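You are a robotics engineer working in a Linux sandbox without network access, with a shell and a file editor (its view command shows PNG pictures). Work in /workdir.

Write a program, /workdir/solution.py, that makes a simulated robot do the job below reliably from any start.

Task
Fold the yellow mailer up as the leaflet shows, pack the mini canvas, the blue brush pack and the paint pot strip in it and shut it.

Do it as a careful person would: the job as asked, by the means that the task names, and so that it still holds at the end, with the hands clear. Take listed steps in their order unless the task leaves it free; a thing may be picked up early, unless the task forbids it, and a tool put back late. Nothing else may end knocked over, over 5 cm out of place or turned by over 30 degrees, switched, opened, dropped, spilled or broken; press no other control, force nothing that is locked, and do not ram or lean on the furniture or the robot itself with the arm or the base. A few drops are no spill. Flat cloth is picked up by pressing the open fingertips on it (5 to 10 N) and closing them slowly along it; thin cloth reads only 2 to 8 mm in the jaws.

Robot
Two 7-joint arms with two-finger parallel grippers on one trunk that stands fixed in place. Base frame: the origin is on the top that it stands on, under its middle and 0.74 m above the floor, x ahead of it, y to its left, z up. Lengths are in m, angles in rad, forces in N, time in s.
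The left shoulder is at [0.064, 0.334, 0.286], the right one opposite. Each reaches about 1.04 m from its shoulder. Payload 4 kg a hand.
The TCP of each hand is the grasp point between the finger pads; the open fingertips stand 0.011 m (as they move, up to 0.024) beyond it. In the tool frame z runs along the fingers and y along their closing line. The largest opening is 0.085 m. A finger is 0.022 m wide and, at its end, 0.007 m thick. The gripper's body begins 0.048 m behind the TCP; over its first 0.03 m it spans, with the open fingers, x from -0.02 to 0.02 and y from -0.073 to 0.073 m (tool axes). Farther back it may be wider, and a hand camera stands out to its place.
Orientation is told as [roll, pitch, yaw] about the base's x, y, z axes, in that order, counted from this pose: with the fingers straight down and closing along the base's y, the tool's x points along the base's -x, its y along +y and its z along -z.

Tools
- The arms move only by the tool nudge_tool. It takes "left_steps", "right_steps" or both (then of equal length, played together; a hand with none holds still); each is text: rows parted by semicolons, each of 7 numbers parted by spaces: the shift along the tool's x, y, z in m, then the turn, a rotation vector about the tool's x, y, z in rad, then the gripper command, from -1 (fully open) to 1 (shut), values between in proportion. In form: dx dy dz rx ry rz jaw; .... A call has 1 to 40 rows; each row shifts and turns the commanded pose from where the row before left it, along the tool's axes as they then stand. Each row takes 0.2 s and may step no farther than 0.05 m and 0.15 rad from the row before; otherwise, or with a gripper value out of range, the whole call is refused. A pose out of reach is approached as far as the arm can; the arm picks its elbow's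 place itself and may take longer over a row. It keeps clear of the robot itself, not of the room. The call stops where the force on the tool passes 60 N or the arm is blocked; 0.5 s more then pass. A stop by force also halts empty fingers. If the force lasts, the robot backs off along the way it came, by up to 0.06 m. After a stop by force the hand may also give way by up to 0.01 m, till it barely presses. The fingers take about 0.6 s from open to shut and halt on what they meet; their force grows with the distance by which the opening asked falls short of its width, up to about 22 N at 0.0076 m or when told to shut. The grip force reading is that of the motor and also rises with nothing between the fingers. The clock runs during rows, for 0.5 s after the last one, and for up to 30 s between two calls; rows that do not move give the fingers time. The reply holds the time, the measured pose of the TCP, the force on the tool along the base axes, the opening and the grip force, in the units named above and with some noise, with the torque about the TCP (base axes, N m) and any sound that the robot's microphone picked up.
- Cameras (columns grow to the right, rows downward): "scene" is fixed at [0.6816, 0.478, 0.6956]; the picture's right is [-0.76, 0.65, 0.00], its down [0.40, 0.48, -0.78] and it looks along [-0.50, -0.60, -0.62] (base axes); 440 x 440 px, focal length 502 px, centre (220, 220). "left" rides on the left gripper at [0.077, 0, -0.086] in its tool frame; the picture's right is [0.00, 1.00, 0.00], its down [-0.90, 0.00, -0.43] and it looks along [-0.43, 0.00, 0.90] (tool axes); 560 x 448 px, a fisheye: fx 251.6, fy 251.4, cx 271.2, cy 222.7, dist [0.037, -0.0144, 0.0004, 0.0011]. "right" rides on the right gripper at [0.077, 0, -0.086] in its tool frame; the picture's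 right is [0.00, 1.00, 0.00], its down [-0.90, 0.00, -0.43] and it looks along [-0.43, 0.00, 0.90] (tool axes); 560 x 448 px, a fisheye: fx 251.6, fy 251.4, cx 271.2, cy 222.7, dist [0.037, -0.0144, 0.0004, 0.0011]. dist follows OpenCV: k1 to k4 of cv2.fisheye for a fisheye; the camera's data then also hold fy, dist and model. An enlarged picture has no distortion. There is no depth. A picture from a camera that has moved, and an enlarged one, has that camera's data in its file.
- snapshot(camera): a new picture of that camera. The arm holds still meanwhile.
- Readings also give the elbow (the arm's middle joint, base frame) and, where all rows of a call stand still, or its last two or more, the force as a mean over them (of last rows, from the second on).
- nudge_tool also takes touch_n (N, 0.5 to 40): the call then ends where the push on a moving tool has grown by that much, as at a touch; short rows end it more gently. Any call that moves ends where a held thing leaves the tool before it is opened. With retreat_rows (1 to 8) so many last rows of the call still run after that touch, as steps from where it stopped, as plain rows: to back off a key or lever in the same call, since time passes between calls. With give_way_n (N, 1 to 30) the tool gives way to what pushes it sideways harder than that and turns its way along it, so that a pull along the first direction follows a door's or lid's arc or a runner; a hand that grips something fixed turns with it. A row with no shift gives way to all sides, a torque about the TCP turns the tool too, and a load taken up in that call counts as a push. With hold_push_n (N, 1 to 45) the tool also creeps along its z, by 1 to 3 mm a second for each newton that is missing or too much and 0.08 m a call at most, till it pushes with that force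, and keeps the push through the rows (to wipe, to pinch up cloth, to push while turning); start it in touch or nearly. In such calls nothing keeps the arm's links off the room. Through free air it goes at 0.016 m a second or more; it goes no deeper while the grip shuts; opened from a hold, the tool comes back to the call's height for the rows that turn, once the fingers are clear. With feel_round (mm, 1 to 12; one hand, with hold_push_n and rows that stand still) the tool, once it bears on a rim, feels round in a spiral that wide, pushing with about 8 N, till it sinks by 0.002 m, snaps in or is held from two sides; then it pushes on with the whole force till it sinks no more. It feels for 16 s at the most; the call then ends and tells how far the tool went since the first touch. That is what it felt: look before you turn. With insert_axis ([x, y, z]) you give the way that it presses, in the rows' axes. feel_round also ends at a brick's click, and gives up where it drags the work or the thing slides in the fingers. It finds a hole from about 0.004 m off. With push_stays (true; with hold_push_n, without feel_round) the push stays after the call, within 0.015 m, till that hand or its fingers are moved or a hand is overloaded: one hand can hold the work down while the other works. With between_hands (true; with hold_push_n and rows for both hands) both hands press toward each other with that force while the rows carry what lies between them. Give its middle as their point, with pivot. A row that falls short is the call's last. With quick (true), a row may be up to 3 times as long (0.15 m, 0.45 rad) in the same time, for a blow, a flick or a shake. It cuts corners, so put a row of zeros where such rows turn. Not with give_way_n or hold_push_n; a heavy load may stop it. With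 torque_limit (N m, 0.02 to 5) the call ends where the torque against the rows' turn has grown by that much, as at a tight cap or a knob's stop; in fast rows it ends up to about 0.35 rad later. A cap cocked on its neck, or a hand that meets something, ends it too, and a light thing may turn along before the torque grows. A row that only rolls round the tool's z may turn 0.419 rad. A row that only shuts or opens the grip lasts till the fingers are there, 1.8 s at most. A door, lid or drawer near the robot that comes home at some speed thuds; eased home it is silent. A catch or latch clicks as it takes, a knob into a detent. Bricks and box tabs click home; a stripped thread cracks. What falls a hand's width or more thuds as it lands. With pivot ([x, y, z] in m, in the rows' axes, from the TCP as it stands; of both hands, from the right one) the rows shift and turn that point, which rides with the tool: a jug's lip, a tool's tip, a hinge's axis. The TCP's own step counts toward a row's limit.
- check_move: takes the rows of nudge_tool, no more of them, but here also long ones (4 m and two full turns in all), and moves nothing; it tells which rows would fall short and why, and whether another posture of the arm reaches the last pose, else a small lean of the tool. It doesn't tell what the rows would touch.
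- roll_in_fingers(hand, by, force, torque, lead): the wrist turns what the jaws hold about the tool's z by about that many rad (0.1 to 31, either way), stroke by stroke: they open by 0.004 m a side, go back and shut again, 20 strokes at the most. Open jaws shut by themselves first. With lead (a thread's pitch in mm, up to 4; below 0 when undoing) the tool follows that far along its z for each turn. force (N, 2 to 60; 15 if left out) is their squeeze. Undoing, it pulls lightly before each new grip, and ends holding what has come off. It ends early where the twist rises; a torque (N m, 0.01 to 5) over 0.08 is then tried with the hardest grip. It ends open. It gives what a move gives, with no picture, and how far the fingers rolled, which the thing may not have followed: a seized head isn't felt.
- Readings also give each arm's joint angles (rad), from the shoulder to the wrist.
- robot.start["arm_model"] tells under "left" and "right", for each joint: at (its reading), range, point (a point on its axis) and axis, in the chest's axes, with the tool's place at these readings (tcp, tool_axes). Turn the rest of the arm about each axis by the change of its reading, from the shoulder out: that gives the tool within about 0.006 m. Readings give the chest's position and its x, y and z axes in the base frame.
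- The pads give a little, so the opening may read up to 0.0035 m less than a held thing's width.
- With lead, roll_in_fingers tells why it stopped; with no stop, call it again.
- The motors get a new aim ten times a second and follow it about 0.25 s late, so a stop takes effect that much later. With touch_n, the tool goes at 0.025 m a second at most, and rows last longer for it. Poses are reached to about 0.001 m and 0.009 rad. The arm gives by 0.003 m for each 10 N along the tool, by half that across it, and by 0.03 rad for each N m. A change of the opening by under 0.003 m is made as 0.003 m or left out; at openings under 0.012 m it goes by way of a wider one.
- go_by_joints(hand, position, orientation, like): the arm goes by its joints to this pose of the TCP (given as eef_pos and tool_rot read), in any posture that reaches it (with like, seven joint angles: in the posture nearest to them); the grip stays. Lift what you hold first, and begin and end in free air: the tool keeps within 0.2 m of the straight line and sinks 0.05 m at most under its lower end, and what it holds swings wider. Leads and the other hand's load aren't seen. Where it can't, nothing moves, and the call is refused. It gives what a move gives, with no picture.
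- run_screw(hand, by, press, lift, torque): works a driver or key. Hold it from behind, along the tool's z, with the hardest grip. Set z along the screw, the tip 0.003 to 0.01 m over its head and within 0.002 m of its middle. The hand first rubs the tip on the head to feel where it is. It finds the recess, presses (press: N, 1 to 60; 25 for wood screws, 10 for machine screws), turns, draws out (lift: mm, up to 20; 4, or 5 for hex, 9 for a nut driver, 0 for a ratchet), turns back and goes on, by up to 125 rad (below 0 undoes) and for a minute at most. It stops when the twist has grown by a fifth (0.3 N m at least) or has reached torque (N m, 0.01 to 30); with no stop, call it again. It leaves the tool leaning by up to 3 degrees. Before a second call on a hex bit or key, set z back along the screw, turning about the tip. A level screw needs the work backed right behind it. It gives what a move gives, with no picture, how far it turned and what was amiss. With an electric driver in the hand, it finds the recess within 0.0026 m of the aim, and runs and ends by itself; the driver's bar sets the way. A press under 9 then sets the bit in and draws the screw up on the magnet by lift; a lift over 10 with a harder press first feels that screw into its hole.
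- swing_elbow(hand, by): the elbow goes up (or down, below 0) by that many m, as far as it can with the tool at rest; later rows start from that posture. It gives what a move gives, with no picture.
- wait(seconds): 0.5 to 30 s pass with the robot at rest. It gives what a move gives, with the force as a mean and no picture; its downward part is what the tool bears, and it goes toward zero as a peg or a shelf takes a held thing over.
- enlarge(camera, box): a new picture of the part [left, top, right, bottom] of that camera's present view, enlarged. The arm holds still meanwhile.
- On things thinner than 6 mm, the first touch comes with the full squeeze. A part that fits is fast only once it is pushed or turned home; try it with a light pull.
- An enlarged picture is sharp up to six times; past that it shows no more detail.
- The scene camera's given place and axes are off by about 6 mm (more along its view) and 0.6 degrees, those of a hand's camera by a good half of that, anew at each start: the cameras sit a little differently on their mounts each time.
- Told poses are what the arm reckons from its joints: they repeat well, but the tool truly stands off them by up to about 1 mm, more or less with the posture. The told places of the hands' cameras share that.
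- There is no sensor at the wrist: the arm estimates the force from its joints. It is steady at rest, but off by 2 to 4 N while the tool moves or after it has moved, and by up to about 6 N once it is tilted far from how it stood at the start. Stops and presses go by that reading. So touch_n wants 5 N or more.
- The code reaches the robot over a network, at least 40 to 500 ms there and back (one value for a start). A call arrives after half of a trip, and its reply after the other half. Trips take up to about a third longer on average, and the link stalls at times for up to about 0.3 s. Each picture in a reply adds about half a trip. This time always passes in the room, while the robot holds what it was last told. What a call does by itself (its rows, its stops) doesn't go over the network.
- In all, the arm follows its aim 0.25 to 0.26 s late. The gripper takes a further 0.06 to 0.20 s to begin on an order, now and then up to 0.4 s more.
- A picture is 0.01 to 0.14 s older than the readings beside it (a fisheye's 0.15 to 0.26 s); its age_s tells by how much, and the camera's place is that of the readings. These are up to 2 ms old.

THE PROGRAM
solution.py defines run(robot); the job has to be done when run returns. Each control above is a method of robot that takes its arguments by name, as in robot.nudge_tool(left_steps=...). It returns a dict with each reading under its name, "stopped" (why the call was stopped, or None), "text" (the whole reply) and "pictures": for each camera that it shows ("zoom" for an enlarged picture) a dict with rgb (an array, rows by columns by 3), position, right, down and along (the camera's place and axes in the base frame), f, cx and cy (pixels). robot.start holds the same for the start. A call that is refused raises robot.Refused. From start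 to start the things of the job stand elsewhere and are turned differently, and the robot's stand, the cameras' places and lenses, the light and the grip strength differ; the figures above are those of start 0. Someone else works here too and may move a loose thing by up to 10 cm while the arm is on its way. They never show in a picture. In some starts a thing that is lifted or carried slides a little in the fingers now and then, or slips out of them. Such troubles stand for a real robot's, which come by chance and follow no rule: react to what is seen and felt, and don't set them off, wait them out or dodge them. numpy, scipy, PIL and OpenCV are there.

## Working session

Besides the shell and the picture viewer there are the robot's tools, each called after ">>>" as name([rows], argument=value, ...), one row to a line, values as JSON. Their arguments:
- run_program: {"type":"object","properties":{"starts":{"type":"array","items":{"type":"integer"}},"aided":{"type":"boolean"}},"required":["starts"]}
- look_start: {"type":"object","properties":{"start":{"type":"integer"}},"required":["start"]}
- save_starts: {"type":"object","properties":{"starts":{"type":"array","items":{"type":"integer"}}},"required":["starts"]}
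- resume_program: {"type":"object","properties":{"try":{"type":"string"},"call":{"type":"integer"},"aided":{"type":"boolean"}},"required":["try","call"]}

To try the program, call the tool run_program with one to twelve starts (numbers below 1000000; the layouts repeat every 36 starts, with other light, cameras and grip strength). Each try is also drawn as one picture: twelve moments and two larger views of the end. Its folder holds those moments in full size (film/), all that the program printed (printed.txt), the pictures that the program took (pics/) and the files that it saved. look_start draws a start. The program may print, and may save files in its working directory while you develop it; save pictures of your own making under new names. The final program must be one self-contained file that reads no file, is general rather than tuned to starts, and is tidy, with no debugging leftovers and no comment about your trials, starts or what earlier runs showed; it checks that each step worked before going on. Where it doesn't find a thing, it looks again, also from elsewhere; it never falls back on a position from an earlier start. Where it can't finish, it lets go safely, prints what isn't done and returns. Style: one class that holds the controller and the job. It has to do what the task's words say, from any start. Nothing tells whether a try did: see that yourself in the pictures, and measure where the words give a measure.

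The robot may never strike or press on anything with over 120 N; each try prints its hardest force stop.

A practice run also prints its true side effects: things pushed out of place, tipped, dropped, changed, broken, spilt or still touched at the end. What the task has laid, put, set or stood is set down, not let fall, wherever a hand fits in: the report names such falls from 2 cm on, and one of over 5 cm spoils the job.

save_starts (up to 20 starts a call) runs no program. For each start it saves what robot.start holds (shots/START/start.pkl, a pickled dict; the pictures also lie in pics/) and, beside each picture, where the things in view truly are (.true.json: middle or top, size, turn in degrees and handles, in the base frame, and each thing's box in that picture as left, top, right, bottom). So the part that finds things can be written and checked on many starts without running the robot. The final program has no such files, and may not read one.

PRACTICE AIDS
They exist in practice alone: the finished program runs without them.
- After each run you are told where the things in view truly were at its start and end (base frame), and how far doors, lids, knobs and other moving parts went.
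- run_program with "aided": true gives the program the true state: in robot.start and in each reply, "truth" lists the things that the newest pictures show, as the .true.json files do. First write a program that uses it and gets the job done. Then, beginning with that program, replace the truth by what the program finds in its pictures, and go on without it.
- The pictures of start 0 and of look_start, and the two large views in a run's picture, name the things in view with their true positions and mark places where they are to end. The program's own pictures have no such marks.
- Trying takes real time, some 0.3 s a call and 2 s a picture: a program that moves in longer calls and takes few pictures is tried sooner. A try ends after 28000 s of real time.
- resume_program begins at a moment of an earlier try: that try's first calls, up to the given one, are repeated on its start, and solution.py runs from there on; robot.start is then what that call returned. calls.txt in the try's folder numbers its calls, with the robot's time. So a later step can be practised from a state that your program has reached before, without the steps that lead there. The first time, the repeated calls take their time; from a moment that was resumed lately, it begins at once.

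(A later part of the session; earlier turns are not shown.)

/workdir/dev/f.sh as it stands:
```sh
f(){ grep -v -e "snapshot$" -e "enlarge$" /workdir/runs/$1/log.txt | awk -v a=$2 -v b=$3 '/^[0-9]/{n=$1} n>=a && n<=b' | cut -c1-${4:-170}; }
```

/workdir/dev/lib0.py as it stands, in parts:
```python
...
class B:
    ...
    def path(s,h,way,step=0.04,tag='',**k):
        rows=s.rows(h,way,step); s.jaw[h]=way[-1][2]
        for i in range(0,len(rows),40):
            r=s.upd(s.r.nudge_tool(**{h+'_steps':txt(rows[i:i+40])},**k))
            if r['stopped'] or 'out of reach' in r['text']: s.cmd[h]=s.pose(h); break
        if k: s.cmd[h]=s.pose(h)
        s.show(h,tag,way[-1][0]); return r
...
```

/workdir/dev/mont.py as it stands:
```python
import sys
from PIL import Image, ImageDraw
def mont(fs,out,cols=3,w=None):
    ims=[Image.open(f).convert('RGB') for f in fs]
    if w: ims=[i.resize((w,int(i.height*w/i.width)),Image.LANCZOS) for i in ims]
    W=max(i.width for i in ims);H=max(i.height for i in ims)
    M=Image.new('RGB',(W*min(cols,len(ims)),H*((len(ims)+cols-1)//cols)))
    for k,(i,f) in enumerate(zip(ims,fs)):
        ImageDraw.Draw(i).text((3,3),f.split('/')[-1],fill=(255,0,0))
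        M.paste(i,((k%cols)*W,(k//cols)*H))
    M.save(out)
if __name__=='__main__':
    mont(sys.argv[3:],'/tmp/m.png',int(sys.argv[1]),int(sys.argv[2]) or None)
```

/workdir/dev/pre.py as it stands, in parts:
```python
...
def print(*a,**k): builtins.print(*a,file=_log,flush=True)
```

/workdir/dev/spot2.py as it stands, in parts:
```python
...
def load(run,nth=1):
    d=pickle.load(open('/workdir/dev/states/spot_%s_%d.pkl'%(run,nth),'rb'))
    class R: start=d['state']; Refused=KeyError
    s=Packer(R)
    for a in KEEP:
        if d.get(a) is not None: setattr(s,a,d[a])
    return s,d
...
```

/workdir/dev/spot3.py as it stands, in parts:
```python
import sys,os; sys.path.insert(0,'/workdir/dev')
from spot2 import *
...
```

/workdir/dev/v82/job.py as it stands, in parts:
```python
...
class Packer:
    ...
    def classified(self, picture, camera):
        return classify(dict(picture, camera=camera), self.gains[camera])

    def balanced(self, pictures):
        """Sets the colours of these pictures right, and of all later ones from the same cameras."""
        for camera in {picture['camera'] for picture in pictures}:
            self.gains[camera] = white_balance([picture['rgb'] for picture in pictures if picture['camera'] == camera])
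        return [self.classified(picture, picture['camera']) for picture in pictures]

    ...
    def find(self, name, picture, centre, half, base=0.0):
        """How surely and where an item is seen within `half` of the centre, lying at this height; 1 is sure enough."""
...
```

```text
truly, at the start (base frame, m): yellow mailer middle [0.242, -0.121, 0.002], turned 80.0 degrees; mini canvas middle [0.17, 0.305, 0.008], turned -151.0 degrees; yellow mailer inside top [0.238, -0.121, 0.003], turned 80.0 degrees; blue brush pack middle [0.229, -0.551, 0.008], turned 88.0 degrees; paint pot strip middle [0.098, 0.169, 0.009], turned 122.0 degrees; yellow mailer right front ear middle [0.362, -0.011, 0.002], turned to -0.0 degrees (shut 90.0, open 0.0); yellow mailer right inner wall middle [0.279, 0.098, 0.002], turned to 0.0 degrees (shut 90.0, open 0.0); yellow mailer right wall top middle [0.272, 0.058, 0.002], turned to 0.0 degrees (shut 90.0, open 0.0); yellow mailer right outer wall middle [0.265, 0.018, 0.002], turned to -0.0 degrees (shut 90.0, open 0.0); yellow mailer front wall middle [0.342, -0.138, 0.002], turned to 0.0 degrees (shut 90.0, open 0.0); yellow mailer left front ear middle [0.319, -0.265, 0.002], turned to -0.0 degrees (shut 90.0, open 0.0); yellow mailer right back ear middle [0.164, 0.023, 0.002], turned to 0.0 degrees (shut 90.0, open 0.0); yellow mailer left inner wall middle [0.205, -0.34, 0.002], turned to 0.0 degrees (shut 90.0, open 0.0); yellow mailer left wall top middle [0.211, -0.301, 0.002], turned to 0.0 degrees (shut 90.0, open 0.0); yellow mailer left outer wall middle [0.218, -0.26, 0.002], turned to -0.0 degrees (shut 90.0, open 0.0); yellow mailer back wall middle [0.141, -0.104, 0.002], turned to -0.0 degrees (shut 90.0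, open 0.0)
truly, at the end (base frame, m): yellow mailer middle [0.287, -0.24, 0.002], turned 91.0 degrees; yellow mailer right wall top middle [0.286, -0.14, 0.077], turned to 87.2 degrees (shut 90.0, open 0.0); yellow mailer left wall top middle [0.288, -0.34, 0.077], turned to 86.6 degrees (shut 90.0, open 0.0); yellow mailer right outer wall middle [0.285, -0.137, 0.039], turned to 89.7 degrees (shut 90.0, open 0.0); yellow mailer right lid wing middle [0.286, -0.153, 0.049], turned to 99.4 degrees (shut 90.0, open 0.0); yellow mailer left outer wall middle [0.288, -0.344, 0.039], turned to 89.6 degrees (shut 90.0, open 0.0); yellow mailer left lid wing middle [0.288, -0.328, 0.049], turned to 99.0 degrees (shut 90.0, open 0.0); yellow mailer right inner wall middle [0.286, -0.144, 0.04], turned to 92.2 degrees (shut 90.0, open 0.0); yellow mailer left inner wall middle [0.288, -0.337, 0.04], turned to 92.8 degrees (shut 90.0, open 0.0); yellow mailer lid middle [0.287, -0.24, 0.077], turned to 88.4 degrees (shut 90.0, open 0.0); yellow mailer tuck flap middle [0.348, -0.239, 0.044], turned to 91.3 degrees (shut 90.0, open 0.0); yellow mailer front wall middle [0.351, -0.239, 0.039], turned to 89.4 degrees (shut 90.0, open 0.0); yellow mailer back wall middle [0.224, -0.241, 0.039], turned to 90.9 degrees (shut 90.0, open 0.0)
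truly, parts that move: yellow mailer right front ear turns from 90 (shut) to 0 (open) degrees: -0 at the start, -27.6 to 155.6 on the way, 89.6 at the end; yellow mailer right inner wall turns from 90 (shut) to 0 (open) degrees: 0 at the start, 0 to 124.7 on the way, 92.2 at the end; yellow mailer right wall top turns from 90 (shut) to 0 (open) degrees: 0 at the start, 0 to 89.1 on the way, 87.2 at the end; yellow mailer right outer wall turns from 90 (shut) to 0 (open) degrees: -0 at the start, -0 to 90.5 on the way, 89.7 at the end; yellow mailer front wall turns from 90 (shut) to 0 (open) degrees: 0 at the start, 0 to 146.5 on the way, 89.4 at the end; yellow mailer left front ear turns from 90 (shut) to 0 (open) degrees: -0 at the start, -27.6 to 156.8 on the way, 89.6 at the end; yellow mailer right back ear turns from 90 (shut) to 0 (open) degrees: 0 at the start, 0 to 164.1 on the way, 89.6 at the end; yellow mailer left inner wall turns from 90 (shut) to 0 (open) degrees: 0 at the start, 0 to 123.2 on the way, 92.8 at the end

start 470: the program ran to its end; ended at 873 s after 490 calls; force stops 0; side effects: none; picture: runs/085_start470/film.png
truly, at the start (base frame, m): yellow mailer middle [0.271, -0.117, 0.002], turned 106.0 degrees; mini canvas middle [0.079, 0.137, 0.008], turned 119.0 degrees; yellow mailer inside top [0.268, -0.118, 0.003], turned 106.0 degrees; blue brush pack middle [0.281, -0.58, 0.008], turned 30.0 degrees; paint pot strip middle [0.34, 0.204, 0.009], turned -103.0 degrees; yellow mailer left inner wall middle [0.332, -0.331, 0.002], turned to 0.0 degrees (shut 90.0, open 0.0); yellow mailer left wall top middle [0.321, -0.292, 0.002], turned to 0.0 degrees (shut 90.0, open 0.0); yellow mailer front wall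 middle [0.369, -0.09, 0.002], turned to 0.0 degrees (shut 90.0, open 0.0); yellow mailer right front ear middle [0.333, 0.034, 0.002], turned to -0.0 degrees (shut 90.0, open 0.0); yellow mailer left outer wall middle [0.31, -0.253, 0.002], turned to -0.0 degrees (shut 90.0, open 0.0); yellow mailer left front ear middle [0.403, -0.214, 0.002], turned to -0.0 degrees (shut 90.0, open 0.0); yellow mailer left back ear middle [0.21, -0.269, 0.002], turned to 0.0 degrees (shut 90.0, open 0.0); yellow mailer right outer wall middle [0.233, 0.018, 0.002], turned to -0.0 degrees (shut 90.0, open 0.0); yellow mailer right wall top middle [0.222, 0.058, 0.002], turned to 0.0 degrees (shut 90.0, open 0.0)
truly, at the end (base frame, m): yellow mailer left wall top middle [0.299, -0.342, 0.077], turned to 89.6 degrees (shut 90.0, open 0.0); yellow mailer right wall top middle [0.299, -0.141, 0.077], turned to 87.8 degrees (shut 90.0, open 0.0); yellow mailer left outer wall middle [0.299, -0.345, 0.039], turned to 89.6 degrees (shut 90.0, open 0.0); yellow mailer right outer wall middle [0.299, -0.138, 0.039], turned to 89.6 degrees (shut 90.0, open 0.0); yellow mailer left lid wing middle [0.298, -0.33, 0.046], turned to 97.3 degrees (shut 90.0, open 0.0); yellow mailer left inner wall middle [0.299, -0.338, 0.04], turned to 89.9 degrees (shut 90.0, open 0.0); yellow mailer right lid wing middle [0.298, -0.153, 0.046], turned to 96.4 degrees (shut 90.0, open 0.0); yellow mailer right inner wall middle [0.299, -0.145, 0.04], turned to 91.7 degrees (shut 90.0, open 0.0); yellow mailer lid middle [0.299, -0.242, 0.074], turned to 91.2 degrees (shut 90.0, open 0.0); yellow mailer front wall middle [0.363, -0.242, 0.039], turned to 89.4 degrees (shut 90.0, open 0.0); yellow mailer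 back wall middle [0.236, -0.242, 0.039], turned to 91.0 degrees (shut 90.0, open 0.0)
truly, parts that move: yellow mailer left inner wall turns from 90 (shut) to 0 (open) degrees: 0 at the start, 0 to 122.2 on the way, 89.9 at the end; yellow mailer left wall top turns from 90 (shut) to 0 (open) degrees: 0 at the start, 0 to 91.2 on the way, 89.6 at the end; yellow mailer front wall turns from 90 (shut) to 0 (open) degrees: 0 at the start, 0 to 145.7 on the way, 89.4 at the end; yellow mailer right front ear turns from 90 (shut) to 0 (open) degrees: -0 at the start, -25.1 to 155.6 on the way, 89.6 at the end; yellow mailer left outer wall turns from 90 (shut) to 0 (open) degrees: -0 at the start, -0 to 90.4 on the way, 89.6 at the end; yellow mailer left front ear turns from 90 (shut) to 0 (open) degrees: -0 at the start, -25.1 to 155.1 on the way, 89.6 at the end; yellow mailer left back ear turns from 90 (shut) to 0 (open) degrees: 0 at the start, 0 to 165.3 on the way, 89.6 at the end; yellow mailer right outer wall turns from 90 (shut) to 0 (open) degrees: -0 at the start, -0 to 90.4 on the way, 89.6 at the end

start 471: the program ran to its end; ended at 957 s after 490 calls; force stops 0; side effects: none; picture: runs/085_start471/film.png
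truly, at the start (base frame, m): yellow mailer middle [0.242, -0.097, 0.002], turned 121.0 degrees; mini canvas middle [0.134, 0.215, 0.008], turned -150.0 degrees; yellow mailer inside top [0.239, -0.099, 0.003], turned 121.0 degrees; blue brush pack middle [0.189, -0.602, 0.008], turned 57.0 degrees; paint pot strip middle [0.236, 0.23, 0.009], turned -94.0 degrees; yellow mailer left inner wall middle [0.357, -0.287, 0.002], turned to 0.0 degrees (shut 90.0, open 0.0); yellow mailer front wall middle [0.329, -0.045, 0.002], turned to 0.0 degrees (shut 90.0, open 0.0); yellow mailer left front ear middle [0.394, -0.156, 0.002], turned to -0.0 degrees (shut 90.0, open 0.0); yellow mailer left wall top middle [0.336, -0.253, 0.002], turned to 0.0 degrees (shut 90.0, open 0.0); yellow mailer right front ear middle [0.262, 0.065, 0.002], turned to -0.0 degrees (shut 90.0, open 0.0); yellow mailer left outer wall middle [0.315, -0.218, 0.002], turned to -0.0 degrees (shut 90.0, open 0.0); yellow mailer left back ear middle [0.223, -0.259, 0.002], turned to 0.0 degrees (shut 90.0, open 0.0)
truly, at the end (base frame, m): yellow mailer middle [0.296, -0.239, 0.002], turned 89.0 degrees; yellow mailer right wall top middle [0.297, -0.139, 0.077], turned to 87.3 degrees (shut 90.0, open 0.0); yellow mailer left wall top middle [0.295, -0.339, 0.077], turned to 87.9 degrees (shut 90.0, open 0.0); yellow mailer left front ear middle [0.33, -0.339, 0.038], turned to 89.6 degrees (shut 90.0, open 0.0); yellow mailer right outer wall middle [0.297, -0.135, 0.039], turned to 89.7 degrees (shut 90.0, open 0.0); yellow mailer left outer wall middle [0.294, -0.342, 0.039], turned to 89.6 degrees (shut 90.0, open 0.0); yellow mailer right inner wall middle [0.297, -0.142, 0.04],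 turned to 92.2 degrees (shut 90.0, open 0.0); yellow mailer right lid wing middle [0.296, -0.151, 0.046], turned to 99.0 degrees (shut 90.0, open 0.0); yellow mailer left lid wing middle [0.294, -0.327, 0.046], turned to 97.1 degrees (shut 90.0, open 0.0); yellow mailer left inner wall middle [0.295, -0.335, 0.04], turned to 91.6 degrees (shut 90.0, open 0.0); yellow mailer lid middle [0.295, -0.239, 0.074], turned to 91.2 degrees (shut 90.0, open 0.0); yellow mailer front wall middle [0.36, -0.24, 0.039], turned to 89.4 degrees (shut 90.0, open 0.0); yellow mailer tuck flap middle [0.357, -0.24, 0.038], turned to 88.5 degrees (shut 90.0, open 0.0); yellow mailer back wall middle [0.232, -0.238, 0.039], turned to 90.9 degrees (shut 90.0, open 0.0)
truly, parts that move: yellow mailer left inner wall turns from 90 (shut) to 0 (open) degrees: 0 at the start, 0 to 123.6 on the way, 91.6 at the end; yellow mailer front wall turns from 90 (shut) to 0 (open) degrees: 0 at the start, 0 to 145.6 on the way, 89.4 at the end; yellow mailer left front ear turns from 90 (shut) to 0 (open) degrees: -0 at the start, -24.8 to 156.1 on the way, 89.6 at the end; yellow mailer left wall top turns from 90 (shut) to 0 (open) degrees: 0 at the start, 0 to 89.6 on the way, 87.9 at the end; yellow mailer right front ear turns from 90 (shut) to 0 (open) degrees: -0 at the start, -24.8 to 156 on the way, 89.7 at the end; yellow mailer left outer wall turns from 90 (shut) to 0 (open) degrees: -0 at the start, -0 to 90.4 on the way, 89.6 at the end; yellow mailer left back ear turns from 90 (shut) to 0 (open) degrees: 0 at the start, 0 to 164.4 on the way, 89.6 at the end; yellow mailer left lid wing turns from 90 (shut) to 0 (open) degrees: 0 at the start, 0 to 168.8 on the way, 97.1 at the end

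start 475: the program ran to its end; ended at 935 s after 516 calls; force stops 1, the hardest at 65 N; side effects: none; picture: runs/085_start475/film.png
truly, at the start (base frame, m): yellow mailer middle [0.265, -0.14, 0.002], turned 92.0 degrees; mini canvas middle [0.324, 0.194, 0.008], turned -138.0 degrees; yellow mailer inside top [0.261, -0.141, 0.003], turned 92.0 degrees; blue brush pack middle [0.186, -0.63, 0.008], turned 108.0 degrees; paint pot strip middle [0.041, 0.128, 0.009], turned -30.0 degrees; yellow mailer right front ear middle [0.362, -0.009, 0.002], turned to -0.0 degrees (shut 90.0, open 0.0); yellow mailer left inner wall middle [0.272, -0.362, 0.002], turned to 0.0 degrees (shut 90.0, open 0.0); yellow mailer front wall middle [0.367, -0.137, 0.002], turned to 0.0 degrees (shut 90.0, open 0.0); yellow mailer left front ear middle [0.369, -0.266, 0.002], turned to -0.0 degrees (shut 90.0, open 0.0); yellow mailer left wall top middle [0.271, -0.322, 0.002], turned to 0.0 degrees (shut 90.0, open 0.0); yellow mailer left outer wall middle [0.269, -0.281, 0.002], turned to -0.0 degrees (shut 90.0, open 0.0); yellow mailer right outer wall middle [0.261, 0.001, 0.002], turned to -0.0 degrees (shut 90.0, open 0.0); yellow mailer right wall top middle [0.26, 0.041, 0.002], turned to 0.0 degrees (shut 90.0, open 0.0); yellow mailer right inner wall middle [0.259, 0.082, 0.002], turned to 0.0 degrees (shut 90.0, open 0.0)
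truly, at the end (base frame, m): yellow mailer left wall top middle [0.316, -0.341, 0.077], turned to 87.8 degrees (shut 90.0, open 0.0); yellow mailer right wall top middle [0.305, -0.141, 0.077], turned to 88.2 degrees (shut 90.0, open 0.0); yellow mailer left outer wall middle [0.316, -0.344, 0.039], turned to 89.6 degrees (shut 90.0, open 0.0); yellow mailer right outer wall middle [0.304, -0.138, 0.039], turned to 89.6 degrees (shut 90.0, open 0.0); yellow mailer right lid wing middle [0.304, -0.153, 0.046], turned to 97.4 degrees (shut 90.0, open 0.0); yellow mailer right inner wall middle [0.305, -0.145, 0.04], turned to 91.3 degrees (shut 90.0, open 0.0); yellow mailer left lid wing middle [0.314, -0.329, 0.046], turned to 97.2 degrees (shut 90.0, open 0.0); yellow mailer left inner wall middle [0.316, -0.337, 0.04], turned to 91.6 degrees (shut 90.0, open 0.0); yellow mailer lid middle [0.31, -0.241, 0.074], turned to 91.1 degrees (shut 90.0, open 0.0); yellow mailer front wall middle [0.375, -0.237, 0.039], turned to 89.3 degrees (shut 90.0, open 0.0); yellow mailer tuck flap middle [0.372, -0.237, 0.038], turned to 88.6 degrees (shut 90.0, open 0.0); yellow mailer back wall middle [0.247, -0.245, 0.039], turned to 91.0 degrees (shut 90.0, open 0.0)
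truly, parts that move: yellow mailer right front ear turns from 90 (shut) to 0 (open) degrees: -0 at the start, -24.3 to 155 on the way, 89.6 at the end; yellow mailer left inner wall turns from 90 (shut) to 0 (open) degrees: 0 at the start, 0 to 123.4 on the way, 91.6 at the end; yellow mailer front wall turns from 90 (shut) to 0 (open) degrees: 0 at the start, 0 to 145.4 on the way, 89.3 at the end; yellow mailer left front ear turns from 90 (shut) to 0 (open) degrees: -0 at the start, -24.3 to 155.1 on the way, 89.6 at the end; yellow mailer left wall top turns from 90 (shut) to 0 (open) degrees: 0 at the start, 0 to 89.9 on the way, 87.8 at the end; yellow mailer left outer wall turns from 90 (shut) to 0 (open) degrees: -0 at the start, -0 to 90.4 on the way, 89.6 at the end; yellow mailer right outer wall turns from 90 (shut) to 0 (open) degrees: -0 at the start, -0.1 to 90.5 on the way, 89.6 at the end; yellow mailer right wall top turns from 90 (shut) to 0 (open) degrees: 0 at the start, 0 to 90 on the way, 88.2 at the end
Trying the fold again: the right hand was stopped in row 5 (right hand): the force on the tool passed its limit at 65 N (the readings are from after the stop); the commanded pose is now the measured one.

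start 476: the program ran to its end; ended at 1134 s after 503 calls; force stops 0; side effects: none; picture: runs/085_start476/film.png
truly, at the start (base frame, m): yellow mailer middle [0.345, -0.198, 0.002], turned 94.0 degrees; mini canvas middle [0.012, 0.147, 0.008], turned 63.0 degrees; yellow mailer inside top [0.341, -0.198, 0.003], turned 94.0 degrees; blue brush pack middle [0.234, -0.572, 0.008], turned 86.0 degrees; paint pot strip middle [0.278, 0.128, 0.009], turned -149.0 degrees; yellow mailer right front ear middle [0.436, -0.062, 0.002], turned to -0.0 degrees (shut 90.0, open 0.0); yellow mailer front wall middle [0.446, -0.19, 0.002], turned to 0.0 degrees (shut 90.0, open 0.0); yellow mailer left inner wall middle [0.361, -0.419, 0.002], turned to 0.0 degrees (shut 90.0, open 0.0); yellow mailer right outer wall middle [0.335, -0.057, 0.002], turned to -0.0 degrees (shut 90.0, open 0.0); yellow mailer right wall top middle [0.332, -0.016, 0.002], turned to 0.0 degrees (shut 90.0, open 0.0); yellow mailer right inner wall middle [0.329, 0.024, 0.002], turned to 0.0 degrees (shut 90.0, open 0.0); yellow mailer left wall top middle [0.358, -0.379, 0.002], turned to 0.0 degrees (shut 90.0, open 0.0); yellow mailer left outer wall middle [0.355, -0.338, 0.002], turned to -0.0 degrees (shut 90.0, open 0.0); yellow mailer left front ear middle [0.454, -0.319, 0.002], turned to -0.0 degrees (shut 90.0, open 0.0); yellow mailer right back ear middle [0.236, -0.076, 0.002], turned to 0.0 degrees (shut 90.0, open 0.0); yellow mailer left back ear middle [0.254, -0.333, 0.002], turned to 0.0 degrees (shut 90.0, open 0.0)
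truly, at the end (base frame, m): yellow mailer middle [0.292, -0.238, 0.002], turned 91.0 degrees; yellow mailer right wall top middle [0.29, -0.138, 0.077], turned to 87.7 degrees (shut 90.0, open 0.0); yellow mailer left wall top middle [0.293, -0.339, 0.077], turned to 88.5 degrees (shut 90.0, open 0.0); yellow mailer right outer wall middle [0.29, -0.135, 0.039], turned to 89.7 degrees (shut 90.0, open 0.0); yellow mailer left outer wall middle [0.293, -0.342, 0.039], turned to 89.6 degrees (shut 90.0, open 0.0); yellow mailer right inner wall middle [0.291, -0.142, 0.04], turned to 91.8 degrees (shut 90.0, open 0.0); yellow mailer right lid wing middle [0.289, -0.151, 0.046], turned to 98.7 degrees (shut 90.0, open 0.0); yellow mailer left inner wall middle [0.293, -0.335, 0.04], turned to 90.9 degrees (shut 90.0, open 0.0); yellow mailer left lid wing middle [0.292, -0.326, 0.046], turned to 98.3 degrees (shut 90.0, open 0.0); yellow mailer lid middle [0.291, -0.238, 0.074], turned to 91.3 degrees (shut 90.0, open 0.0); yellow mailer front wall middle [0.356, -0.238, 0.039], turned to 89.5 degrees (shut 90.0, open 0.0); yellow mailer tuck flap middle [0.353, -0.238, 0.038], turned to 88.4 degrees (shut 90.0, open 0.0); yellow mailer back wall middle [0.228, -0.239, 0.039], turned to 90.8 degrees (shut 90.0, open 0.0)
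truly, parts that move: yellow mailer right front ear turns from 90 (shut) to 0 (open) degrees: -0 at the start, -26.2 to 155.9 on the way, 89.7 at the end; yellow mailer front wall turns from 90 (shut) to 0 (open) degrees: 0 at the start, 0 to 146.1 on the way, 89.5 at the end; yellow mailer left inner wall turns from 90 (shut) to 0 (open) degrees: 0 at the start, 0 to 123.6 on the way, 90.9 at the end; yellow mailer right outer wall turns from 90 (shut) to 0 (open) degrees: -0 at the start, -0 to 90.4 on the way, 89.7 at the end; yellow mailer right wall top turns from 90 (shut) to 0 (open) degrees: 0 at the start, 0 to 89.4 on the way, 87.7 at the end; yellow mailer right inner wall turns from 90 (shut) to 0 (open) degrees: 0 at the start, 0 to 124.5 on the way, 91.8 at the end; yellow mailer left wall top turns from 90 (shut) to 0 (open) degrees: 0 at the start, 0 to 90.8 on the way, 88.5 at the end; yellow mailer left outer wall turns from 90 (shut) to 0 (open) degrees: -0 at the start, -0 to 90.4 on the way, 89.6 at the end

start 477: the program ran to its end; ended at 1056 s after 552 calls; force stops 0; side effects: none; picture: runs/085_start477/film.png
truly, at the start (base frame, m): yellow mailer middle [0.2, -0.123, 0.002], turned 115.0 degrees; mini canvas middle [0.199, 0.202, 0.008], turned 70.0 degrees; yellow mailer inside top [0.197, -0.125, 0.003], turned 115.0 degrees; blue brush pack middle [0.268, -0.564, 0.008], turned 125.0 degrees; paint pot strip middle [0.369, 0.169, 0.009], turned -100.0 degrees; yellow mailer front wall middle [0.292, -0.081, 0.002], turned to 0.0 degrees (shut 90.0, open 0.0); yellow mailer right front ear middle [0.237, 0.036, 0.002], turned to -0.0 degrees (shut 90.0, open 0.0); yellow mailer left front ear middle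 [0.345, -0.198, 0.002], turned to -0.0 degrees (shut 90.0, open 0.0); yellow mailer left inner wall middle [0.293, -0.325, 0.002], turned to 0.0 degrees (shut 90.0, open 0.0); yellow mailer right outer wall middle [0.141, 0.005, 0.002], turned to -0.0 degrees (shut 90.0, open 0.0); yellow mailer left wall top middle [0.277, -0.288, 0.002], turned to 0.0 degrees (shut 90.0, open 0.0); yellow mailer right wall top middle [0.124, 0.042, 0.002], turned to 0.0 degrees (shut 90.0, open 0.0); yellow mailer left outer wall middle [0.259, -0.251, 0.002], turned to -0.0 degrees (shut 90.0, open 0.0); yellow mailer right inner wall middle [0.107, 0.078, 0.002], turned to 0.0 degrees (shut 90.0, open 0.0); yellow mailer back wall middle [0.108, -0.166, 0.002], turned to -0.0 degrees (shut 90.0, open 0.0); yellow mailer right back ear middle [0.055, -0.048, 0.002], turned to 0.0 degrees (shut 90.0, open 0.0)
truly, at the end (base frame, m): yellow mailer middle [0.297, -0.241, 0.002], turned 90.0 degrees; yellow mailer right wall top middle [0.297, -0.14, 0.077], turned to 86.7 degrees (shut 90.0, open 0.0); yellow mailer left wall top middle [0.296, -0.341, 0.077], turned to 88.2 degrees (shut 90.0, open 0.0); yellow mailer right outer wall middle [0.297, -0.137, 0.039], turned to 89.7 degrees (shut 90.0, open 0.0); yellow mailer left outer wall middle [0.296, -0.344, 0.039], turned to 89.6 degrees (shut 90.0, open 0.0); yellow mailer right inner wall middle [0.297, -0.144, 0.04], turned to 92.8 degrees (shut 90.0, open 0.0); yellow mailer right lid wing middle [0.296, -0.153, 0.046], turned to 98.0 degrees (shut 90.0, open 0.0); yellow mailer left inner wall middle [0.296, -0.337, 0.04], turned to 91.2 degrees (shut 90.0, open 0.0); yellow mailer left lid wing middle [0.295, -0.328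, 0.046], turned to 98.6 degrees (shut 90.0, open 0.0); yellow mailer lid middle [0.297, -0.241, 0.074], turned to 91.2 degrees (shut 90.0, open 0.0); yellow mailer front wall middle [0.361, -0.241, 0.039], turned to 89.4 degrees (shut 90.0, open 0.0); yellow mailer tuck flap middle [0.358, -0.241, 0.038], turned to 88.4 degrees (shut 90.0, open 0.0); yellow mailer back wall middle [0.234, -0.24, 0.039], turned to 90.9 degrees (shut 90.0, open 0.0)
truly, parts that move: yellow mailer front wall turns from 90 (shut) to 0 (open) degrees: 0 at the start, 0 to 145.8 on the way, 89.4 at the end; yellow mailer right front ear turns from 90 (shut) to 0 (open) degrees: -0 at the start, -25.6 to 156.8 on the way, 89.7 at the end; yellow mailer left front ear turns from 90 (shut) to 0 (open) degrees: -0 at the start, -25.6 to 157.1 on the way, 89.6 at the end; yellow mailer left inner wall turns from 90 (shut) to 0 (open) degrees: 0 at the start, 0 to 122.9 on the way, 91.2 at the end; yellow mailer right outer wall turns from 90 (shut) to 0 (open) degrees: -0 at the start, -0 to 90.4 on the way, 89.7 at the end; yellow mailer left wall top turns from 90 (shut) to 0 (open) degrees: 0 at the start, 0 to 89.8 on the way, 88.2 at the end; yellow mailer right wall top turns from 90 (shut) to 0 (open) degrees: 0 at the start, 0 to 88.3 on the way, 86.7 at the end; yellow mailer left outer wall turns from 90 (shut) to 0 (open) degrees: -0 at the start, -0 to 90.4 on the way, 89.6 at the end
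```

```bash
cd /workdir; sed -n '395,470p' runs/085_start462/calls.txt | cut -c1-60 | awk '{printf "%s %s %s | ", $1,$2,$4}'; echo; python - <<'E'
import glob,json,os
d='/workdir/runs/085_start462/pics'
fs=sorted(glob.glob(d+'/*.json'),key=lambda f:int(os.path.basename(f).split('_')[0]))
print(len(fs))
for f in fs:
    n=int(os.path.basename(f).split('_')[0])
    if 400<n<520 and 'zoom' not in f:
        print(os.path.basename(f),json.load(open(f))['position'],end=' ; ')
E
echo; grep -n "force\|stopped" runs/085_start475/calls.txt | head; tail -32 runs/085_start469/calls.txt | awk '{printf "%s %s %s | ", $1,$2,$4}'
```

```text
395 1011.1 snapshot | 396 1011.5 snapshot | 397 1011.9 enlarge | 398 1014.6 nudge_tool | 399 1017.6 nudge_tool | 400 1021.1 nudge_tool | 401 1021.4 snapshot | 402 1021.8 snapshot | 403 1022.2 enlarge | 404 1025.0 nudge_tool | 405 1027.4 nudge_tool | 406 1031.7 nudge_tool | 407 1032.0 snapshot | 408 1032.3 snapshot | 409 1032.8 enlarge | 410 1035.5 nudge_tool | 411 1037.1 nudge_tool | 412 1038.4 nudge_tool | 413 1045.7 nudge_tool | 414 1051.5 wait | 415 1054.8 nudge_tool | 416 1056.2 nudge_tool | 417 1057.7 nudge_tool | 418 1057.9 snapshot | 419 1058.3 snapshot | 420 1058.7 enlarge | 421 1062.7 nudge_tool | 422 1064.5 swing_elbow | 423 1064.7 snapshot | 424 1065.1 snapshot | 425 1065.5 enlarge | 426 1068.5 nudge_tool | 427 1070.7 nudge_tool | 428 1073.2 nudge_tool | 429 1076.4 nudge_tool | 430 1078.1 wait | 431 1080.3 nudge_tool | 432 1081.4 nudge_tool | 433 1082.8 nudge_tool | 434 1083.0 snapshot | 435 1083.4 snapshot | 436 1083.8 enlarge | 437 1086.5 nudge_tool | 438 1086.8 snapshot | 439 1087.2 snapshot | 440 1087.6 enlarge | 441 1091.2 nudge_tool | 442 1093.4 nudge_tool | 443 1095.9 nudge_tool | 444 1097.5 nudge_tool | 445 1099.2 nudge_tool |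 446 1105.1 nudge_tool | 447 1107.8 wait | 448 1111.1 nudge_tool | 449 1112.6 nudge_tool | 450 1112.8 snapshot | 451 1113.2 snapshot | 452 1113.6 enlarge | 453 1115.7 nudge_tool | 454 1120.9 nudge_tool | 455 1123.1 go_by_joints | 456 1124.9 nudge_tool | 457 1126.0 nudge_tool | 458 1126.3 snapshot | 459 1126.7 snapshot | 460 1127.1 enlarge | 461 1130.1 nudge_tool | 462 1132.4 nudge_tool | 463 1134.8 nudge_tool | 464 1135.0 snapshot | 465 1135.4 snapshot | 466 1135.8 enlarge | 467 1138.7 nudge_tool | 468 1140.3 nudge_tool | 469 1148.2 nudge_tool | 470 1148.5 snapshot | 
972
411_left.json [0.4212, -0.107, 0.1003] ; 412_right.json [0.4907, -0.2404, 0.2785] ; 415_left.json [0.4213, -0.107, 0.1003] ; 416_right.json [0.3221, -0.3941, 0.2805] ; 426_left.json [0.4215, -0.1071, 0.1002] ; 427_right.json [0.3215, -0.3593, 0.2656] ; 430_left.json [0.4215, -0.1071, 0.1002] ; 431_right.json [0.3811, -0.4939, 0.2834] ; 443_left.json [0.4216, -0.1065, 0.1004] ; 444_right.json [0.3817, -0.4973, 0.235] ; 449_left.json [0.459, 0.1583, 0.4062] ; 450_right.json [0.4207, -0.1766, 0.2853] ; 455_left.json [0.456, -0.0716, 0.2871] ; 456_right.json [0.4207, -0.1759, 0.0981] ; 466_left.json [0.495, -0.0384, 0.2796] ; 467_right.json [0.4209, -0.1756, 0.0981] ; 472_left.json [0.3232, 0.1165, 0.2829] ; 473_right.json [0.421, -0.1755, 0.0981] ; 483_left.json [0.3226, 0.0798, 0.268] ; 484_right.json [0.421, -0.1755, 0.098] ; 487_left.json [0.3826, 0.2152, 0.2855] ; 488_right.json [0.421, -0.1755, 0.098] ; 499_left.json [0.3814, 0.2178, 0.2376] ; 500_right.json [0.421, -0.1754, 0.098] ; 508_left.json [0.4576, 0.1606, 0.4069] ; 509_right.json [0.4672, -0.1634, 0.2842] ; 514_left.json [0.343, -0.0402, 0.2856] ; 515_right.json [0.4679, -0.1636, 0.1069] ; 
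493 1034.1 nudge_tool | 494 1035.5 nudge_tool | 495 1036.8 nudge_tool | 496 1037.1 snapshot | 497 1037.6 snapshot | 498 1038.1 enlarge | 499 1040.0 nudge_tool | 500 1041.6 nudge_tool | 501 1042.0 snapshot | 502 1042.4 snapshot | 503 1042.9 enlarge | 504 1045.6 nudge_tool | 505 1054.4 nudge_tool | 506 1057.8 nudge_tool | 507 1060.4 nudge_tool | 508 1062.2 nudge_tool | 509 1064.7 nudge_tool | 510 1075.5 wait | 511 1077.0 nudge_tool | 512 1077.3 snapshot | 513 1077.8 snapshot | 514 1078.2 enlarge | 515 1080.4 nudge_tool | 516 1083.3 nudge_tool | 517 1087.1 nudge_tool | 518 1089.2 go_by_joints | 519 1090.7 nudge_tool | 520 1095.7 nudge_tool | 521 1099.5 wait | 522 1099.8 snapshot | 523 1100.3 snapshot | 524 1100.8 enlarge | 
```

```bash
cd /workdir; python - <<'E'
import glob,json,os
d='/workdir/runs/085_start462/pics'
fs=sorted(glob.glob(d+'/*.json'),key=lambda f:int(os.path.basename(f).split('_')[0]))
out=[]
for f in fs:
    n=int(os.path.basename(f).split('_')[0])
    if (n<330 or 640<n<760) and 'zoom' not in f and 'scene' not in f:
        p=json.load(open(f))['position']
        if n<330 and not (p[2]<0.23 or n<110): continue
        out.append('%s(%d,%d,%d)'%(os.path.basename(f)[:-5],*[x*1000 for x in p]))
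print(' '.join(out))
E
cat runs/085_start462/printed.txt | uniq -c; python dev/mont.py 3 420 $(ls runs/085_start469/pics/*.png | sort -t/ -k4 -n | tail -3) $(ls runs/085_start470/pics/*.png | sort -t/ -k4 -n | tail -3)
```

```text
000_left(298,-30,352) 000_right(448,-543,337) 008_left(427,520,406) 012_left(437,170,407) 016_left(301,-117,404) 018_left(198,-64,406) 022_right(426,-520,404) 025_right(436,-169,404) 029_right(300,116,406) 031_right(197,66,404) 041_left(457,131,407) 042_right(456,-470,404) 051_left(329,85,207) 068_left(459,130,405) 069_right(456,-470,404) 074_left(276,-179,288) 075_right(427,-520,404) 082_left(392,-161,284) 083_right(427,-520,404) 086_left(267,-159,286) 087_right(427,-520,405) 094_left(384,-134,286) 095_right(427,-520,404) 098_left(262,-137,287) 099_right(427,-520,404) 106_left(381,-109,284) 107_right(427,-520,404) 135_right(306,-579,204) 146_right(339,-431,204) 154_right(274,-413,228) 161_right(223,-592,182) 183_right(226,-588,182) 205_right(226,-588,181) 228_right(225,-590,182) 250_right(226,-589,182) 272_right(226,-589,181) 293_right(225,-588,183) 315_right(225,-588,181) 643_right(222,-591,182) 647_left(428,521,405) 648_right(419,-239,403) 653_left(276,620,407) 656_left(436,170,408) 660_right(276,-620,404) 664_right(438,-169,406) 669_right(223,-594,183) 673_left(427,519,407) 674_right(418,-239,404) 679_left(276,620,405) 682_left(437,170,406) 686_right(275,-619,404) 689_right(437,-169,403) 695_right(226,-591,182) 699_left(428,520,407) 700_right(416,-238,404) 705_left(277,621,407) 708_left(438,169,407) 712_right(276,-619,405) 715_right(437,-170,404) 721_right(224,-593,182) 725_left(427,521,405) 726_right(418,-238,403) 731_left(277,620,406) 734_left(436,170,407) 738_right(277,-619,404) 741_right(438,-169,405) 746_right(223,-594,182) 750_left(427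,520,407) 751_right(418,-238,404) 757_left(277,620,407)
      9 Trying again: the blue brush pack could not be picked up.
      1 Not done: packing the three things, shutting it (the blue brush pack could not be packed).
```

View /tmp/m.png

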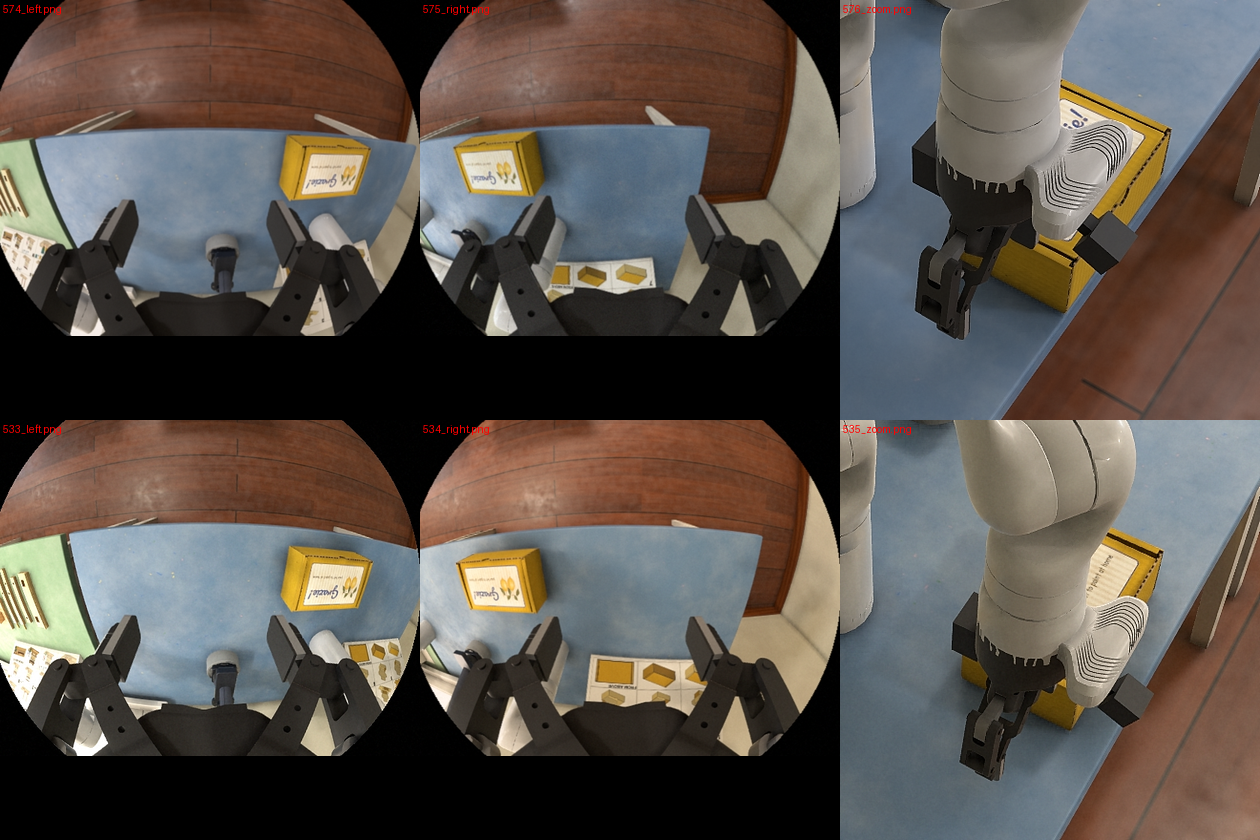

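```bash
cd /workdir; cat > dev/t462.py <<'E'
import sys,json,glob,os,numpy as np
sys.path.insert(0,'/workdir/dev')
from PIL import Image
import job
from job import *
d='/workdir/runs/085_start462/pics/'
def pic(n):
    j=json.load(open(d+n+'.json')); j={k:(np.array(v) if isinstance(v,list) else v) for k,v in j.items()}
    j['rgb']=np.array(Image.open(d+n+'.png').convert('RGB')); j['camera']=n.split('_')[1]; return j
s=Packer.__new__(Packer); s.mounts=dict.fromkeys(('left','right','scene'),np.zeros(6)); s.gains=dict.fromkeys(s.mounts,1)
s.balanced([pic(n) for n in ('022_right','025_right','029_right','031_right')])
for n in ('135_right','146_right','154_right','161_right','183_right','660_right','643_right'):
    p=s.classified(pic(n),'right')
    print(n,[ (round(a,2),np.round(b*[1000,1000,57.3])) for a,b in (s.find('blue brush pack',p,np.array([0.251,-0.495,0]),0.12,h) for h in (0,0.003))])
E
python dev/t462.py; python dev/mont.py 3 420 runs/085_start462/pics/{135,146,154,161,660,643}_right.png; sed -n '112,160p' runs/085_start462/calls.txt | awk '{printf "%s %s %s | ", $1,$2,$4}'
```

```text
135_right [(np.float32(1.14), array([ 324., -509.,  255.])), (np.float32(0.84), array([ 324., -511.,  255.]))]
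146_right [(np.float32(1.1), array([ 268., -432.,  256.])), (np.float32(0.62), array([ 264., -490.,   89.]))]
154_right [(np.float32(1.55), array([ 251., -490.,   75.])), (np.float32(0.98), array([ 251., -488.,   75.]))]
161_right [(np.float32(0.91), array([ 251., -498.,  256.])), (np.float32(0.71), array([ 232., -376.,  259.]))]
183_right [(np.float32(0.92), array([ 251., -498.,  255.])), (np.float32(0.7), array([ 233., -375.,  259.]))]
660_right [(np.float32(1.47), array([ 254., -494.,   75.])), (np.float32(0.88), array([ 254., -495.,   74.]))]
643_right [(np.float32(0.95), array([ 251., -498.,  255.])), (0, array([ 286., -395.,  180.]))]
112 248.9 snapshot | 113 253.7 nudge_tool | 114 255.4 nudge_tool | 115 257.2 nudge_tool | 116 258.8 nudge_tool | 117 260.9 nudge_tool | 118 264.9 nudge_tool | 119 265.2 check_move | 120 268.4 nudge_tool | 121 277.1 nudge_tool | 122 277.4 snapshot | 123 280.2 nudge_tool | 124 283.3 nudge_tool | 125 283.7 check_move | 126 287.3 nudge_tool | 127 296.0 nudge_tool | 128 296.3 snapshot | 129 299.0 nudge_tool | 130 302.8 nudge_tool | 131 303.1 check_move | 132 309.1 nudge_tool | 133 317.9 nudge_tool | 134 318.1 snapshot | 135 320.9 nudge_tool | 136 326.9 nudge_tool | 137 329.0 nudge_tool | 138 331.1 go_by_joints | 139 331.4 snapshot | 140 336.6 nudge_tool | 141 338.6 go_by_joints | 142 338.9 snapshot | 143 342.6 nudge_tool | 144 344.9 nudge_tool | 145 345.2 snapshot | 146 350.3 nudge_tool | 147 352.0 go_by_joints | 148 352.3 snapshot | 149 356.0 nudge_tool | 150 361.3 check_move | 151 367.2 nudge_tool | 152 376.0 nudge_tool | 153 376.2 snapshot | 154 378.9 nudge_tool | 155 384.8 nudge_tool | 156 387.0 nudge_tool | 157 389.4 go_by_joints | 158 389.6 snapshot | 159 395.5 nudge_tool | 160 397.5 go_by_joints | 
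```

View /tmp/m.png

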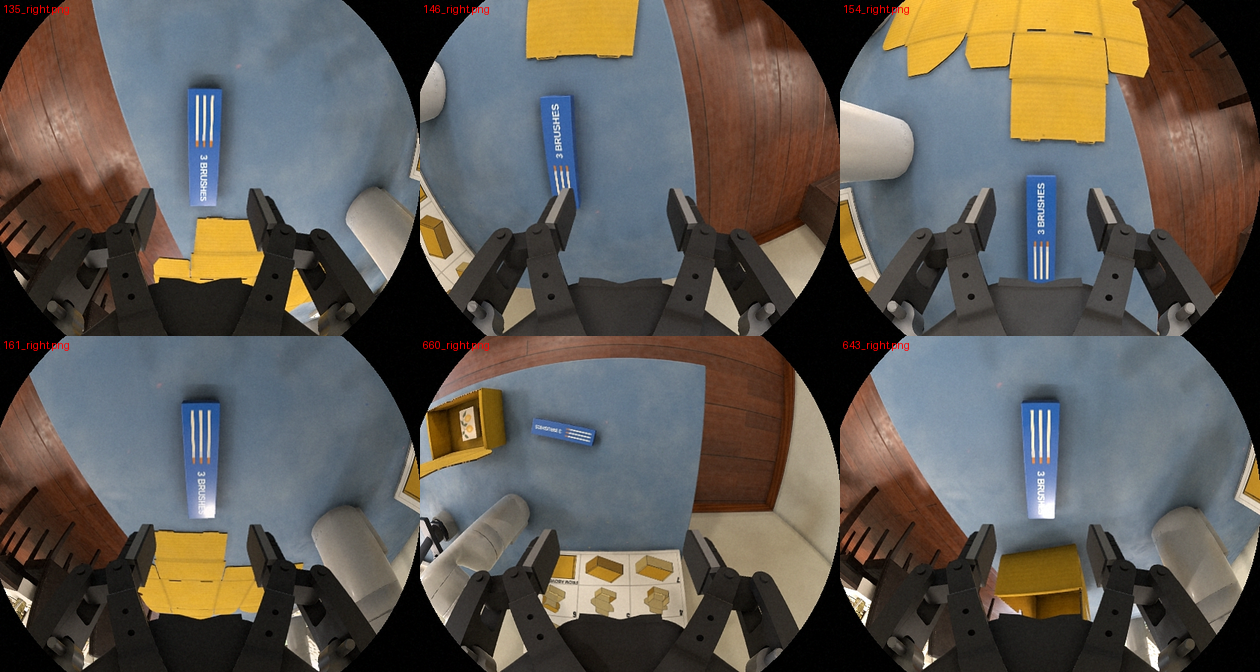

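```bash
cd /workdir; . dev/f.sh; grep -E "tuck_in|wait" runs/084_start472/log.txt | tail -9 | cut -c1-230; grep -h "heard" runs/084_start4*/log.txt | awk '{print $3}' | sort | uniq -c; echo; tail -62 runs/085_start475/calls.txt | awk '{printf "%s %s %s | ", $1,$2,$4}'; python dev/mont.py 4 320 $(ls runs/085_start475/pics/*.png | sort -t/ -k4 -n | tail -18 | head -15 | grep -v left) $(ls runs/085_start469/pics/*.png | sort -t/ -k4 -n | tail -9 | head -6)
```

```text
FIT approach<tuck_in<shut 245 [-0.6 -1.2  0. ] tf 61/56 rwt 92/88 riw 88/92 lwt 92/89
567 1131 approach<tuck_in R tip[-10 151 242] e[0 0 0] F[2 -2 1] w54.9
568 1140 tuck_in<shut R tip[-10 -20 126] e[0 -1 0] F[1 -2 6] w55.5 tf=109 l=44
569 1143 tuck_in<shut R tip[-10 -29 95] e[0 -1 2] F[0 -4 7] w56.1 tf=103 l=70
570 1145 tuck_in<shut R tip[-10 -54 98] e[0 0 1] F[0 3 1] w85.0 l=74
571 1147 tuck_in<shut R tip[-10 -68 80] e[0 -1 0] F[0 -2 4] w85.0 tf=92 l=87
572 1149 press<tuck_in R tip[-10 -68 77] e[0 -1 -3] F[1 -1 4] w85.0 tf=90 l=90
573 1160 tuck_in<shut wait tf=88 box(295, -241, 90, 0)
584 1182 shut wait
     15 lock_side<fold_tray
      1 press<lock_side

455 835.1 snapshot | 456 835.2 snapshot | 457 835.3 enlarge | 458 838.2 nudge_tool | 459 840.4 nudge_tool | 460 842.9 nudge_tool | 461 845.5 wait | 462 847.0 nudge_tool | 463 848.2 nudge_tool | 464 849.1 nudge_tool | 465 849.2 snapshot | 466 849.3 snapshot | 467 849.4 enlarge | 468 850.8 nudge_tool | 469 852.0 nudge_tool | 470 852.8 swing_elbow | 471 852.9 snapshot | 472 853.0 snapshot | 473 853.0 enlarge | 474 855.3 nudge_tool | 475 863.9 nudge_tool | 476 867.0 nudge_tool | 477 868.5 nudge_tool | 478 870.0 nudge_tool | 479 870.8 nudge_tool | 480 871.7 nudge_tool | 481 871.8 snapshot | 482 871.9 snapshot | 483 871.9 enlarge | 484 875.1 nudge_tool | 485 875.9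 nudge_tool | 486 876.0 snapshot | 487 876.1 snapshot | 488 876.2 enlarge | 489 879.4 nudge_tool | 490 881.6 nudge_tool | 491 882.7 nudge_tool | 492 884.6 nudge_tool | 493 884.6 snapshot | 494 884.7 snapshot | 495 884.8 enlarge | 496 887.1 nudge_tool | 497 895.7 nudge_tool | 498 898.8 nudge_tool | 499 900.4 nudge_tool | 500 901.9 nudge_tool | 501 904.1 nudge_tool | 502 914.6 wait | 503 915.8 nudge_tool | 504 915.8 snapshot | 505 915.9 snapshot | 506 916.0 enlarge | 507 917.5 nudge_tool | 508 919.3 nudge_tool | 509 923.1 nudge_tool | 510 925.1 go_by_joints | 511 926.3 nudge_tool | 512 930.9 nudge_tool | 513 934.4 wait | 514 934.5 snapshot | 515 934.5 snapshot | 516 934.6 enlarge | 
```

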